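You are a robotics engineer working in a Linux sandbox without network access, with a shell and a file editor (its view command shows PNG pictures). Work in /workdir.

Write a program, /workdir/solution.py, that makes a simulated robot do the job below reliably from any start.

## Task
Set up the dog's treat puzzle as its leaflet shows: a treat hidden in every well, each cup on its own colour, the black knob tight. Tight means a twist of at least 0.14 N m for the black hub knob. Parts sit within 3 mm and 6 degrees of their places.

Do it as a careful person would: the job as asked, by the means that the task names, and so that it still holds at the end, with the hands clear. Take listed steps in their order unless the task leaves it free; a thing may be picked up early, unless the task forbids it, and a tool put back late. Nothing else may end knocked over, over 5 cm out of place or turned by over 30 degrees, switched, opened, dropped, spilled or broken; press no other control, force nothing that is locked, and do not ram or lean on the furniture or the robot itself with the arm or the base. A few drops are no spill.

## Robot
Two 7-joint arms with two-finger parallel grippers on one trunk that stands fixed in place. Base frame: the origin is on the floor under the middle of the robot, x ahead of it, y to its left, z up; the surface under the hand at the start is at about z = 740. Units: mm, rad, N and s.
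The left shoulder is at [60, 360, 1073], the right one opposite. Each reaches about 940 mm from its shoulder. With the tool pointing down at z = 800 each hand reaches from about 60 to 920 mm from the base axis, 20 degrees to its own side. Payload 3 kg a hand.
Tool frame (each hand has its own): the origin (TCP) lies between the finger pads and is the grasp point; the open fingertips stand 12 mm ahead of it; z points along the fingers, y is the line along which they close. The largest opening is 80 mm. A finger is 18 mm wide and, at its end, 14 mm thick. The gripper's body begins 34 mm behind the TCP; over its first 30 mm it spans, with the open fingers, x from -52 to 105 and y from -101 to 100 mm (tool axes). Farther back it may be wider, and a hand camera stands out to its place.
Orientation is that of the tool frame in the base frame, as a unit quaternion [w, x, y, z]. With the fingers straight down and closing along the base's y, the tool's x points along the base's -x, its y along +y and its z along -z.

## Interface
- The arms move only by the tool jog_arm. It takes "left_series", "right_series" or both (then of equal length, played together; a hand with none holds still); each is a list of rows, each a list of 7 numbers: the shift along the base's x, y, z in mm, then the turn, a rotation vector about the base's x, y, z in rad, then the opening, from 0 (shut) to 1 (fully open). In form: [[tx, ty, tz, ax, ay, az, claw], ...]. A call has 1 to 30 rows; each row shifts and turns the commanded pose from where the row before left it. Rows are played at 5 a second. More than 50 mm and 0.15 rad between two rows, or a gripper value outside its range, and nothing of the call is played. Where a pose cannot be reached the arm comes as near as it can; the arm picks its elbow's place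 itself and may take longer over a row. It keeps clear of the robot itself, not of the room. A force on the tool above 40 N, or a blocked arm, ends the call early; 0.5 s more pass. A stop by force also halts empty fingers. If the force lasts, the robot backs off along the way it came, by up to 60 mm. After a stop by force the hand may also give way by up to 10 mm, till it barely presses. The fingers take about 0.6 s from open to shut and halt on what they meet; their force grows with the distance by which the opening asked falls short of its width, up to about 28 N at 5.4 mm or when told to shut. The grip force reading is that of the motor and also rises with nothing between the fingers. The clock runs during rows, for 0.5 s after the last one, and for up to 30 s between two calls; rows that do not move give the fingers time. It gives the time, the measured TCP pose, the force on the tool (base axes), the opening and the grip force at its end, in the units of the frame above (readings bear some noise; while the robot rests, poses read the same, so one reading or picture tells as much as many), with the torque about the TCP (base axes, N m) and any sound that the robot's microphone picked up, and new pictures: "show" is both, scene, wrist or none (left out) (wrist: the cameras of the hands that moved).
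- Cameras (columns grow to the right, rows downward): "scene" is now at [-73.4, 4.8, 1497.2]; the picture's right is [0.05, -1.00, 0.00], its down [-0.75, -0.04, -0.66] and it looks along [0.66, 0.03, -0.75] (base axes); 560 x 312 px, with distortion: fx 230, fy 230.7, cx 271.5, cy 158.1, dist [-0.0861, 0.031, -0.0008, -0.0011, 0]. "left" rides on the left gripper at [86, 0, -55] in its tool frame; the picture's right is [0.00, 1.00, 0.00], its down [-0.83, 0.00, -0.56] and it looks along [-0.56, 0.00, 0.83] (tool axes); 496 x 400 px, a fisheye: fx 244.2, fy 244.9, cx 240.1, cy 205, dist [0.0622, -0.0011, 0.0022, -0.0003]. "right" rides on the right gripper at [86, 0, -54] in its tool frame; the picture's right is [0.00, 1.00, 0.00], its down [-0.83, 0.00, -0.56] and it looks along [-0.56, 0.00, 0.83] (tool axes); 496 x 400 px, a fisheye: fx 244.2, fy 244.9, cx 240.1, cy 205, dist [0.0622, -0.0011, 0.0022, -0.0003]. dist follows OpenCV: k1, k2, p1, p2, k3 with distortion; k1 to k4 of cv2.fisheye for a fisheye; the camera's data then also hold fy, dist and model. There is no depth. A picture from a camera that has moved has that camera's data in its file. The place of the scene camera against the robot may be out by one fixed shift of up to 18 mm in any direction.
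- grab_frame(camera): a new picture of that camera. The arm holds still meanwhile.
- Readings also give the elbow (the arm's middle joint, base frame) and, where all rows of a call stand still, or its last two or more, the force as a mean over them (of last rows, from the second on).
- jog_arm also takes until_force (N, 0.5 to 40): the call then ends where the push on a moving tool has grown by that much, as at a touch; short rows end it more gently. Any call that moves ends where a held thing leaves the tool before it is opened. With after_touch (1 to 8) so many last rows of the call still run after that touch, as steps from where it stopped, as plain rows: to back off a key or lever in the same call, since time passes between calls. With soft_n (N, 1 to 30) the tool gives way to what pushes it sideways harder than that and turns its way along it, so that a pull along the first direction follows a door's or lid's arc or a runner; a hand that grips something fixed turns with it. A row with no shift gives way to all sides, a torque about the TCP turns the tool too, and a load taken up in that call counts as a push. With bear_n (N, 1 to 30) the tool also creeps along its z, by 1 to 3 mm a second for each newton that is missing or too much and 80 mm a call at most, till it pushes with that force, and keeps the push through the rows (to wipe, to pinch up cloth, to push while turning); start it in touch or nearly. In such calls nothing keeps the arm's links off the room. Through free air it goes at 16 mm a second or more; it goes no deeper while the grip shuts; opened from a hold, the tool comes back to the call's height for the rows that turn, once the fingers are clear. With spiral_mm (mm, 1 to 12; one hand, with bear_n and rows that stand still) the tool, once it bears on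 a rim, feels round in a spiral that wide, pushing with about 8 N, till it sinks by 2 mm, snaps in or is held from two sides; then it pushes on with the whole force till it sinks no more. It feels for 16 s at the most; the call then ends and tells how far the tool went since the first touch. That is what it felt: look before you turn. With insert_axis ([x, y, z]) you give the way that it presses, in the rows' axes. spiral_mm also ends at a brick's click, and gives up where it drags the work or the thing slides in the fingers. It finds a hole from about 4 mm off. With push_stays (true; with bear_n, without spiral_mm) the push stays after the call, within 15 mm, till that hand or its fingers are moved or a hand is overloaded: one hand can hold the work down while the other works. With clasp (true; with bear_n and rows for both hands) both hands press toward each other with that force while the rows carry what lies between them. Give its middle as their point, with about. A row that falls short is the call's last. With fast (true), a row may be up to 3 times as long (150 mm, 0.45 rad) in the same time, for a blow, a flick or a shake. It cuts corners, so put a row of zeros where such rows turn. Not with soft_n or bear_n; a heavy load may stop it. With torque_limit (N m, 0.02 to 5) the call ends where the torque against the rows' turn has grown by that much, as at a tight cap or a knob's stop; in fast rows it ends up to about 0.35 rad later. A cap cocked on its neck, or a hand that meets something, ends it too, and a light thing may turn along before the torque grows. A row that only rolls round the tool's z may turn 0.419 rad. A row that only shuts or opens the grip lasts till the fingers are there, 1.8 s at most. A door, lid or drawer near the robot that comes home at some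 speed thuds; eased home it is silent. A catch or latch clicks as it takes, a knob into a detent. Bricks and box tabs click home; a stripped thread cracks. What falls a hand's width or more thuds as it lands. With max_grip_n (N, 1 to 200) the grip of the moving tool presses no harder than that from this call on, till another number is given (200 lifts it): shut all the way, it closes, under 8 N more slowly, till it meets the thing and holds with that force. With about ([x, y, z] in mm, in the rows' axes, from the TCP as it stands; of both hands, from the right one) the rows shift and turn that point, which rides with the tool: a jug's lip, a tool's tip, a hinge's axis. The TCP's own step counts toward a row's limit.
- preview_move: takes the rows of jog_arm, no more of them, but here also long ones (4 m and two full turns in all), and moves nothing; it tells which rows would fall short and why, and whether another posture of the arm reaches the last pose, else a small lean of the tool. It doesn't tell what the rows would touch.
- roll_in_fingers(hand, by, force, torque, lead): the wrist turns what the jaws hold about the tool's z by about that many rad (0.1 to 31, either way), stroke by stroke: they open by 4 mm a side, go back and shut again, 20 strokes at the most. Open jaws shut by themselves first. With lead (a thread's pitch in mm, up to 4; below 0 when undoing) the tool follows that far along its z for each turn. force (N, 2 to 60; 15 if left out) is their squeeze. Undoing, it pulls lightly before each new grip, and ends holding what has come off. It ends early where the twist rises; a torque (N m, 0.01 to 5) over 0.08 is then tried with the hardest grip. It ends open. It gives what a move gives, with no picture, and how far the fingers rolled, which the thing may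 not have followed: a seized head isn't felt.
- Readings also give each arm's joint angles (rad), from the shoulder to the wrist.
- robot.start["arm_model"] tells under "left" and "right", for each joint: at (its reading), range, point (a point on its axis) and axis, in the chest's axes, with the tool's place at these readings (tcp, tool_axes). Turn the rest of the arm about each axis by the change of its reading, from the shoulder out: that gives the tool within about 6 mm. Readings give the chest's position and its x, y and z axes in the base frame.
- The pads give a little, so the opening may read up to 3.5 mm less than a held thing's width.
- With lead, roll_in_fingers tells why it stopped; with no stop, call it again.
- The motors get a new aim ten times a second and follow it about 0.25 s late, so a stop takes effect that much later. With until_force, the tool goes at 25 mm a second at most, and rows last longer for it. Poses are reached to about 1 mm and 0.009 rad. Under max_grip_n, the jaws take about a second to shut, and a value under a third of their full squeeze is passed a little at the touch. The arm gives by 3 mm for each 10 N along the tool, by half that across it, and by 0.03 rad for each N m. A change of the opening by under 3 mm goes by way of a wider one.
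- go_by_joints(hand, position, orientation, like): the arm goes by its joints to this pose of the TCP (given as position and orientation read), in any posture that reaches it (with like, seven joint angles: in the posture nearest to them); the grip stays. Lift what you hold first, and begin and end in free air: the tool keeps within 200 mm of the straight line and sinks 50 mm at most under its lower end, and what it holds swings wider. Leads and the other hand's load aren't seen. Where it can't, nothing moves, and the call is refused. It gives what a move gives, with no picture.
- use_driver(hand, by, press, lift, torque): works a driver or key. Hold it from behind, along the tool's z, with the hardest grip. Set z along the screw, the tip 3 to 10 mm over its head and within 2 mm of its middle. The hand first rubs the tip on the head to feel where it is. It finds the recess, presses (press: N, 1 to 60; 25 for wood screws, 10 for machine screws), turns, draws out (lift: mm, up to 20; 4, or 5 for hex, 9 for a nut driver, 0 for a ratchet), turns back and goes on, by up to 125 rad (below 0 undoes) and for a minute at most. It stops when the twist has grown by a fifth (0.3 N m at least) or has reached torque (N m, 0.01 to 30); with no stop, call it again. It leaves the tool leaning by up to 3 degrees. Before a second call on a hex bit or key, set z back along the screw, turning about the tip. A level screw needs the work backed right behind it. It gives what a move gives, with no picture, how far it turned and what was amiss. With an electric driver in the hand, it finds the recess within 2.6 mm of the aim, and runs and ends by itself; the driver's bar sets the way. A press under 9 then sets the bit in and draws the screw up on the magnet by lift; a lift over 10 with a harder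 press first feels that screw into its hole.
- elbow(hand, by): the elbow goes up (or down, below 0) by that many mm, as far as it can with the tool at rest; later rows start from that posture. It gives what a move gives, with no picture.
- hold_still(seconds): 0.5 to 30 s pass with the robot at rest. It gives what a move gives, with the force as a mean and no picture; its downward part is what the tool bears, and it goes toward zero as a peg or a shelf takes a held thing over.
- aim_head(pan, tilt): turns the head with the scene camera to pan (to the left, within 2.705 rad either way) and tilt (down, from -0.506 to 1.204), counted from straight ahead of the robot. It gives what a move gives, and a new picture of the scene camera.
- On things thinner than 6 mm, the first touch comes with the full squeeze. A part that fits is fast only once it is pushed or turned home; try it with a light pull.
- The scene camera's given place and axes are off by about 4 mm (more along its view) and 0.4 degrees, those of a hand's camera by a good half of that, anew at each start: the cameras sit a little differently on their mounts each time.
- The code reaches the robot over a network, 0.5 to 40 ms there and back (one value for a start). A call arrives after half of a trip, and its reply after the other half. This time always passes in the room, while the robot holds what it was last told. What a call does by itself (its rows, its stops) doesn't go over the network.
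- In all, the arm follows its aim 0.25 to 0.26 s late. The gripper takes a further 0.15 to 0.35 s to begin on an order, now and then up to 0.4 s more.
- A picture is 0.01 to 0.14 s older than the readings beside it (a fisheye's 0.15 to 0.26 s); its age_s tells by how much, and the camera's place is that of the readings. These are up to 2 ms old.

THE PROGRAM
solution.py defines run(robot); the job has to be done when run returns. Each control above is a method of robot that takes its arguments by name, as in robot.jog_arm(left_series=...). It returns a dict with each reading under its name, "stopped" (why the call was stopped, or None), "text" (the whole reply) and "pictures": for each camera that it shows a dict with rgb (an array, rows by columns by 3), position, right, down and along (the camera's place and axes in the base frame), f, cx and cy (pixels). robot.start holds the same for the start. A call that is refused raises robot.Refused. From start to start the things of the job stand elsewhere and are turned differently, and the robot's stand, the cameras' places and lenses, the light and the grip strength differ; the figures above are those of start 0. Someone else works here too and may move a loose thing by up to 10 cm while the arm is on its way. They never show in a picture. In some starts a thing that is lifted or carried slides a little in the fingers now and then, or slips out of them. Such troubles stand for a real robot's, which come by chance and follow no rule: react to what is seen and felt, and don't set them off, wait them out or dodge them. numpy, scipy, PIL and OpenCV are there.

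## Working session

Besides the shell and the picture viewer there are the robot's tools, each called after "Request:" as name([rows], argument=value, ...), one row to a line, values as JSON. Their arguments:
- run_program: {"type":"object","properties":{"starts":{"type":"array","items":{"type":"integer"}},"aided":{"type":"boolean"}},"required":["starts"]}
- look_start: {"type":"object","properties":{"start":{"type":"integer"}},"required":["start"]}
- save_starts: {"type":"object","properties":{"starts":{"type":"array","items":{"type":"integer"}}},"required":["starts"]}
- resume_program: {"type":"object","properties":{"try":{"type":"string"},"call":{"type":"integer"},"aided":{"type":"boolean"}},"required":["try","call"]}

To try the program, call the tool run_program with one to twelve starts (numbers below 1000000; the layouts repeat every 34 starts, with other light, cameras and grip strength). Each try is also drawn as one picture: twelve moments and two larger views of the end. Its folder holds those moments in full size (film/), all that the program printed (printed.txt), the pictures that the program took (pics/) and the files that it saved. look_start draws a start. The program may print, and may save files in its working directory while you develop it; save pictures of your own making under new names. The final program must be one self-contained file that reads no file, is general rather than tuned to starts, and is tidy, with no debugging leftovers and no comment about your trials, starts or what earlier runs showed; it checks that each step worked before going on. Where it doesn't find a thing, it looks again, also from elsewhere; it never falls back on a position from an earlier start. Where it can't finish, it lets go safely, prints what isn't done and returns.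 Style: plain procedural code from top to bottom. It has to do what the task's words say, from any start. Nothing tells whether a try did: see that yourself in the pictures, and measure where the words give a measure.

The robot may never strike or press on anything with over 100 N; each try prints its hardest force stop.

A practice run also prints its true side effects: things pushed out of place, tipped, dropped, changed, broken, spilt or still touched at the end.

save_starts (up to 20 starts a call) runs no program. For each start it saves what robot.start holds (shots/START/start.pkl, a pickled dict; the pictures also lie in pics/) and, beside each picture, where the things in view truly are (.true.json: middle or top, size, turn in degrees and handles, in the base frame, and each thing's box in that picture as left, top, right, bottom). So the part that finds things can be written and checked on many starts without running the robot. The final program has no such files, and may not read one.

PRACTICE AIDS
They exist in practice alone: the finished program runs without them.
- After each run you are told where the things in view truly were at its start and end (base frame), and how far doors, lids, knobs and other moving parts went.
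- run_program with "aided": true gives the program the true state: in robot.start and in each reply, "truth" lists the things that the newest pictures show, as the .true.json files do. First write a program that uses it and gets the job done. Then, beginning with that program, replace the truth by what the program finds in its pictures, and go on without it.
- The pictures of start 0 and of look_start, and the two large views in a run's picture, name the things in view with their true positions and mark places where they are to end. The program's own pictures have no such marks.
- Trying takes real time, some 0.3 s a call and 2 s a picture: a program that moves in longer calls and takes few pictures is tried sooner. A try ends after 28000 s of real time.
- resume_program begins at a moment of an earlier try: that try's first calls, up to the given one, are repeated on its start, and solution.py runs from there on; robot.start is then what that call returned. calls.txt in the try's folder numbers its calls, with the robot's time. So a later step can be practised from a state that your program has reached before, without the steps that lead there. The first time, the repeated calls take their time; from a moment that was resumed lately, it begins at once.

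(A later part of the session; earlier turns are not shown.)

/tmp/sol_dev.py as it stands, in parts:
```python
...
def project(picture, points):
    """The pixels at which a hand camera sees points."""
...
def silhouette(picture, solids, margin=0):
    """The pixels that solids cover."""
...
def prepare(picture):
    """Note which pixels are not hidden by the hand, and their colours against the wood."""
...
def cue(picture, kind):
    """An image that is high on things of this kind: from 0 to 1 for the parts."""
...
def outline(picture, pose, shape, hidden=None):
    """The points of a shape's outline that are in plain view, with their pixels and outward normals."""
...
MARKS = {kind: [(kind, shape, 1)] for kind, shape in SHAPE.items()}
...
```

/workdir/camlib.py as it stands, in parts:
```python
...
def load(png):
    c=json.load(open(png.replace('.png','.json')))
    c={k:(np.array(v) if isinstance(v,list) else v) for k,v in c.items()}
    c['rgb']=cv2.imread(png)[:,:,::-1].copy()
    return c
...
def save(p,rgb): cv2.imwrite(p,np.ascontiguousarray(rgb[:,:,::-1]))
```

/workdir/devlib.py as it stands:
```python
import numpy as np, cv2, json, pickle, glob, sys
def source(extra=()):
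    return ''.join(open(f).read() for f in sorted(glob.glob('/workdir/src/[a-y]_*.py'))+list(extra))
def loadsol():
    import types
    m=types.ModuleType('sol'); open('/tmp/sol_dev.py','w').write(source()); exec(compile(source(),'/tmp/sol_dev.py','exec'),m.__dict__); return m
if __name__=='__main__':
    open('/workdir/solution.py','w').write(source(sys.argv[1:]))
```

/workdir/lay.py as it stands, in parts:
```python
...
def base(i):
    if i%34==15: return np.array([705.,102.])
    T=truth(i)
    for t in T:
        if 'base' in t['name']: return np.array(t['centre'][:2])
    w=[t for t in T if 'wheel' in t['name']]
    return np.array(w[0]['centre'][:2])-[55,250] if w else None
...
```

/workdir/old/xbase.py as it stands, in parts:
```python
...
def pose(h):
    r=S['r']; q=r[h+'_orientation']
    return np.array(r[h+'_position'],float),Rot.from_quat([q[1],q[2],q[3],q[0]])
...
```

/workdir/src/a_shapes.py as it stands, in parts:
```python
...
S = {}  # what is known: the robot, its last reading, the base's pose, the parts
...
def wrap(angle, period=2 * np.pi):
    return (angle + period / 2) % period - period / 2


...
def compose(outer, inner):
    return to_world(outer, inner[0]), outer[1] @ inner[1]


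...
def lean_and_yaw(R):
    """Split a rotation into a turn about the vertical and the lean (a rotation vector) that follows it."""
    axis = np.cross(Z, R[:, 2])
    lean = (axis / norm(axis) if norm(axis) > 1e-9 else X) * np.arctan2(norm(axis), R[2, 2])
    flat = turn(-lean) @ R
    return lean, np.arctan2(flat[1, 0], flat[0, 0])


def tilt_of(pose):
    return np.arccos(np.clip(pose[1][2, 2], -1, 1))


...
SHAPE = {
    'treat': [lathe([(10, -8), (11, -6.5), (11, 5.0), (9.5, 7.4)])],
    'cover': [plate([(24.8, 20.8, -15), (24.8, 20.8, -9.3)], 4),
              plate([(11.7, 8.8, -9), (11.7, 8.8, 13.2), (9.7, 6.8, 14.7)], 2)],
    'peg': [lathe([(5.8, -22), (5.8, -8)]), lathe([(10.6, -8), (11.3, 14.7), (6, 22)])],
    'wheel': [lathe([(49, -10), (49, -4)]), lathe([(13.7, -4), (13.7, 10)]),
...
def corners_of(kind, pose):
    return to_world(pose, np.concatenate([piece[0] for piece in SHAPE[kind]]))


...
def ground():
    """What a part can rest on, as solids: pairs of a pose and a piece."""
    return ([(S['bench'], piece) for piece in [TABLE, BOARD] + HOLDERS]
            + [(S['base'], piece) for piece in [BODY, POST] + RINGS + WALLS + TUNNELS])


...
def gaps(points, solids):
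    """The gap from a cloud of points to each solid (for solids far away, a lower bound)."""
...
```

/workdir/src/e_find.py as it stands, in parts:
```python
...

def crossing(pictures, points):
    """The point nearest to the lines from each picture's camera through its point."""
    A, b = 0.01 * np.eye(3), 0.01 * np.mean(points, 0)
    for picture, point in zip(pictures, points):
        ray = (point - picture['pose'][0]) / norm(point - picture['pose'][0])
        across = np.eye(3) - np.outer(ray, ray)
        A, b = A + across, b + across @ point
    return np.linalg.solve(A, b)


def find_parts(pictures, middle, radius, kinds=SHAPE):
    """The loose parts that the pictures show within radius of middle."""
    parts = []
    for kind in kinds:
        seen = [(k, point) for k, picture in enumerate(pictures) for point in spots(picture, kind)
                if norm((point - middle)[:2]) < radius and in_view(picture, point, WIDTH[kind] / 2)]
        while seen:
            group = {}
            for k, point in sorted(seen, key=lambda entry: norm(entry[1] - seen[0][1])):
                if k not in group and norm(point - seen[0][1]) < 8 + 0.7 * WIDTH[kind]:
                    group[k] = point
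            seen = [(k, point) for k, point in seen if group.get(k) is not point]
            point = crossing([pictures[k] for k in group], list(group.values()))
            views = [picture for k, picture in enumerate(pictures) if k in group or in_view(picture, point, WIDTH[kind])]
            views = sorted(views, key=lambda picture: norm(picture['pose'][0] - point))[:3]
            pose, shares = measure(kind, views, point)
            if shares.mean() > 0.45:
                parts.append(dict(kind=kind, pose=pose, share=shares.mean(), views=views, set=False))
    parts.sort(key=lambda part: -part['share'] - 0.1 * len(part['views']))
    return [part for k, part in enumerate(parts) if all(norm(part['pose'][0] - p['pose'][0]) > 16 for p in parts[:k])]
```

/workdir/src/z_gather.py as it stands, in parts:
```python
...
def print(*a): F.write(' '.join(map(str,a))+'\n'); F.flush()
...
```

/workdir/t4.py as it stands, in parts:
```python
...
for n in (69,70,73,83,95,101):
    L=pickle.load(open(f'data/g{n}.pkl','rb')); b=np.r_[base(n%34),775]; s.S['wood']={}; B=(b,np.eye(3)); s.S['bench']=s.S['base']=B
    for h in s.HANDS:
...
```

View /workdir/view/a.png

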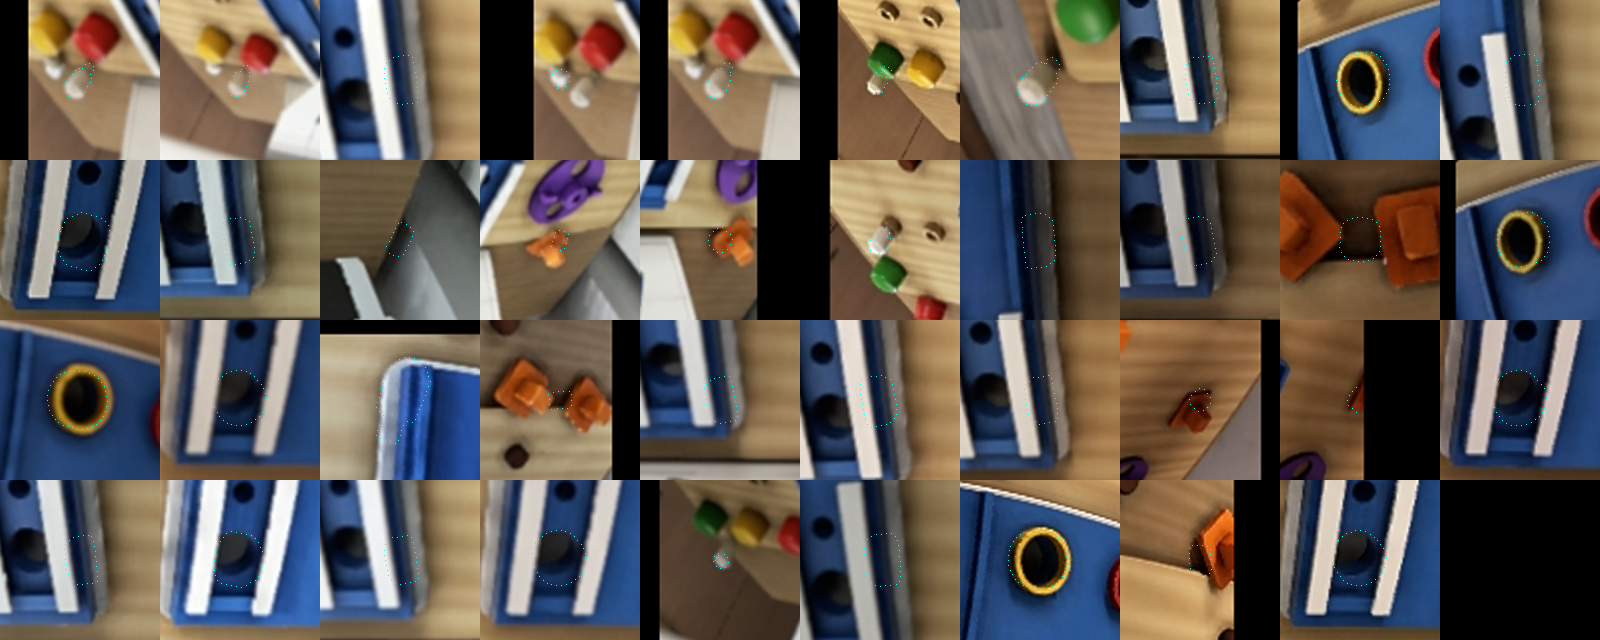

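```bash
cd /workdir; python3 - <<'E'
e=open('src/e_find.py').read()
e=e.replace('''def crossing(''','''def filled(kind, pictures, pose):
    """The share of a part's patch in the pictures that has the part's colour."""
    patches = [silhouette(picture, [(pose, piece) for piece in SHAPE[kind]]) & picture['free'] for picture in pictures]
    return np.mean([cue(p, kind)[patch].sum() / max(patch.sum(), 1) for p, patch in zip(pictures, patches)])


def crossing(''')
e=e.replace('''            if shares.mean() > 0.45:
                parts.append(dict(kind=kind, pose=pose, share=shares.mean(), views=views, set=False))
''','''            if shares.mean() > 0.45:
                parts.append(dict(kind=kind, pose=pose, share=shares.mean(), views=views, set=False, fill=filled(kind,views,pose), gap=gaps(corners_of(kind,pose),ground()).min()))
''')
open('src/e_find.py','w').write(e)
E
cat > t5.py <<'E'
from devlib import *; from lay import base
import time, os, camlib as cl, multiprocessing as mp
s=loadsol(); np.set_printoptions(precision=1,suppress=True,linewidth=190)
def kind_of(name):
    w=name.split(); return w[0] if w[-1]=='cup' else w[-1]
def dataset(n):
    L=pickle.load(open(f'data/g{n}.pkl','rb')); b=np.r_[base(n%34),775]; s.S.update(wood={},parts=[]); B=(b,np.eye(3)); s.S['bench']=s.S['base']=B
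    M=pickle.load(open(f'data/m{n}.pkl','rb'))
    for p in L: p['pose']=s.compose(p['pose'],M[p['hand']][1])
    return L,M
def crop(p,kind,pose,size=150,z=3):
    c=s.project(p,pose[0]); A=np.array([[z,0,size/2-c[0]*z],[0,z,size/2-c[1]*z]],float)
    im=cv2.warpAffine(p['rgb'],A,(size,size),flags=cv2.INTER_CUBIC)
    for _,sh,_ in s.MARKS[kind]:
        for q in s.outline(p,pose,sh)[1]: cv2.circle(im,tuple(int(v) for v in (q*z+A[:,2]).round()),0,(0,255,255),-1)
    return im
def sheet(T,name,w=12):
    T=T+[T[0]*0]*(-len(T)%w); cl.save(name,np.vstack([np.hstack(T[i:i+w]) for i in range(0,len(T),w)]))
ALL=(69,70,73,75,77,82,83,90,95,96,100,101)
def one(n):
    E=[]; bad=[]; out=[]
    L,M=dataset(n); C=[p for p in L if p['tag']=='close']; G={}
    for p in C: G.setdefault(id(p['extra']),[]).append(p)
    for P in G.values():
        t=P[0]['extra']; k=kind_of(t['name']); P=P[:2]
        t=min([u for u in P[-1]['truth'] if u['name']==t['name']] or [t],key=lambda u:np.linalg.norm(np.subtract(u['centre'],t['centre']))); c=np.array(t['centre'])
        s.S['bench']=s.S['base']=M[P[0]['hand']][0]
        for p in P: s.prepare(p)
        F=s.find_parts(P,c,30,[k])
        if not F: out.append(f'{n} {k} {c} NOT FOUND'); bad+=[crop(p,k,(c,np.eye(3)),160,2) for p in P]; continue
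        f=min(F,key=lambda f:np.linalg.norm(f['pose'][0]-c)); e=f['pose'][0]-c; tl=np.degrees(s.tilt_of(f['pose'])); 
        if k=='treat': tl=min(tl,180-tl)
        dy=s.wrap(np.degrees(s.lean_and_yaw(f['pose'][1])[1])-t['yaw']-90,180) if k in('cover','wheel') else 0
        fill=s.filled(k,P,f['pose'])
        E.append(((k if k not in('red','green') else 'rg',t['tilt']>3),[*e,tl-t['tilt'],dy,f['share'],fill]))
        if np.linalg.norm(e)>2.2 or abs(tl-t['tilt'])>5 or abs(dy)>4 or f['share']<.6 or len(f['views'])<2:
            out.append(f"{n} {k} {c} {e} tilt {t['tilt']} {tl:.0f} dy {dy:.0f} q {f['share']:.2f} {fill:.2f} {len(f['views'])}"); bad+=[crop(p,k,f['pose'],160,2) for p in P]
        for p in P:
            for q in ('colour','light','cues'): del p[q]
    return E,bad,out
if __name__=='__main__':
    for a in sys.argv[1:]: exec(a)
    E={}; bad=[]; t0=time.time()
    with mp.Pool(2) as pool:
        for e,b,out in pool.imap(one,ALL):
            bad+=b
            for o in out: print(o)
            for k,v in e: E.setdefault(k,[]).append(v)
    np.set_printoptions(precision=2)
    for k,v in sorted(E.items()): print(k,len(v),np.median(v,0),np.std(v,0)[:5],np.min(v,0)[5:])
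    if bad: sheet(bad,'view/a.png',10)
    print(time.time()-t0)
E
export OMP_NUM_THREADS=1 OPENBLAS_NUM_THREADS=1; python3 t5.py
```

```text
69 peg [ 783. -266.  771.] [1.3 1.5 0.9] tilt 0 0 dy 0 q 0.76 0.86 2
70 peg [ 828. -363.  762.] [ 0.5 -0.4 -1.3] tilt 0 0 dy 0 q 0.58 0.88 2
70 knob [ 845. -207.  756.] [ 1.1  1.4 -3.5] tilt 36 36 dy 0 q 0.95 0.90 2
82 cover [488. 221. 760.] [-0.1 -0.1 -2.6] tilt 11 11 dy 0 q 0.72 0.96 2
82 knob [500. -70. 754.] [ 1.2 -0.2 -2.9] tilt 26 27 dy 0 q 0.82 0.82 2
82 green [ 910. -262.  757.] [-2.1 -5.1 -0.5] tilt 0 0 dy 0 q 0.65 0.93 2
82 peg [ 871. -210.  751.] [ 1.3 -0.8 -0.9] tilt 87 93 dy 0 q 0.78 0.85 2
83 cover [635. 397. 764.] [-0.5 -0.2 -0.1] tilt 0 0 dy 1 q 0.59 0.76 2
95 treat [498. 142. 751.] [ 1.1  1.  -2.3] tilt 90 84 dy 0 q 0.87 0.88 2
95 green [ 857. -230.  762.] [ 1.4  0.6 -1.7] tilt 15 15 dy 0 q 0.91 0.98 2
100 treat [497. 249. 751.] [-0.1  0.1 -3.1] tilt 90 88 dy 0 q 0.83 0.82 2
100 treat [500.  67. 752.] [-0.3 -1.3 -2.7] tilt 34 35 dy 0 q 0.91 0.84 2
100 cover [635. 217. 764.] [-0.5 -1.2 -2.9] tilt 0 0 dy 0 q 0.62 0.81 2
100 cover [635. 297. 764.] [-0.4 -1.4 -2.2] tilt 0 0 dy 0 q 0.88 0.92 2
100 wheel [760. 252. 759.] [-0.7 -0.7 -2.4] tilt 0 0 dy 0 q 0.79 0.87 2
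100 red [427. -46. 757.] [-1.5 -0.4 -1.8] tilt 0 0 dy 0 q 0.88 0.88 2
100 treat [500. -37. 752.] [-1.8 -0.1 -1.6] tilt 34 33 dy 0 q 0.83 0.80 2
100 treat [545. -92. 757.] [-1.2  0.4 -2. ] tilt 0 0 dy 0 q 0.86 0.78 2
100 yellow [ 770. -278.  766.] [-0.9 -0.5 -2.2] tilt 0 0 dy 0 q 0.81 0.92 2
101 cover [486. 128. 760.] [ 1.   1.2 -2.1] tilt 10 9 dy 1 q 0.81 0.95 2
('cover', False) 16 [-0.35 -0.02 -0.07  0.    0.13  0.77  0.92] [0.39 0.65 0.97 0.   0.61] [0.59 0.76]
('cover', True) 8 [ 0.58 -0.12 -1.01 -0.47  0.74  0.77  0.94] [0.6  0.84 0.91 0.59 0.51] [0.7  0.73]
('knob', False) 8 [0.15 0.49 0.36 0.   0.   0.92 0.86] [0.69 0.42 0.91 0.   0.  ] [0.85 0.7 ]
('knob', True) 4 [ 0.99  0.17 -1.38  0.39  0.    0.89  0.87] [0.38 0.65 1.77 0.99 0.  ] [0.82 0.82]
('peg', False) 21 [ 0.18 -0.1   0.32  0.    0.    0.83  0.88] [0.71 0.75 1.   0.   0.  ] [0.58 0.6 ]
('peg', True) 3 [-0.07  1.67 -0.81 -0.26  0.    0.79  0.85] [0.69 1.21 0.39 3.23 0.  ] [0.78 0.83]
('rg', False) 21 [-0.01 -0.2  -0.25  0.    0.    0.87  0.92] [0.72 1.2  0.93 0.   0.  ] [0.65 0.79]
('rg', True) 3 [-0.4   0.63 -0.54 -2.83  0.    0.84  0.98] [0.89 0.32 0.65 1.47 0.  ] [0.8  0.93]
('treat', False) 36 [-0.   -0.   -0.21  0.    0.    0.96  0.85] [0.55 0.45 0.83 0.   0.  ] [0.79 0.76]
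('treat', True) 11 [-0.08  0.12 -1.62 -0.97  0.    0.86  0.87] [0.74 0.59 0.96 1.87 0.  ] [0.83 0.8 ]
('wheel', False) 11 [ 0.14 -0.07 -0.72  0.   -0.02  0.75  0.87] [0.5  0.57 0.95 0.   0.37] [0.64 0.86]
('wheel', True) 1 [-0.73 -1.02 -1.17  0.1  -0.74  0.83  0.89] [0. 0. 0. 0. 0.] [0.83 0.89]
('yellow', False) 10 [0.24 0.22 0.13 0.   0.   0.81 0.95] [0.65 0.78 1.02 0.   0.  ] [0.63 0.79]
('yellow', True) 2 [ 0.4  -0.45 -0.14 -0.49  0.    0.78  0.9 ] [0.06 0.53 1.29 0.14 0.  ] [0.78 0.88]
61.184083700180054
```

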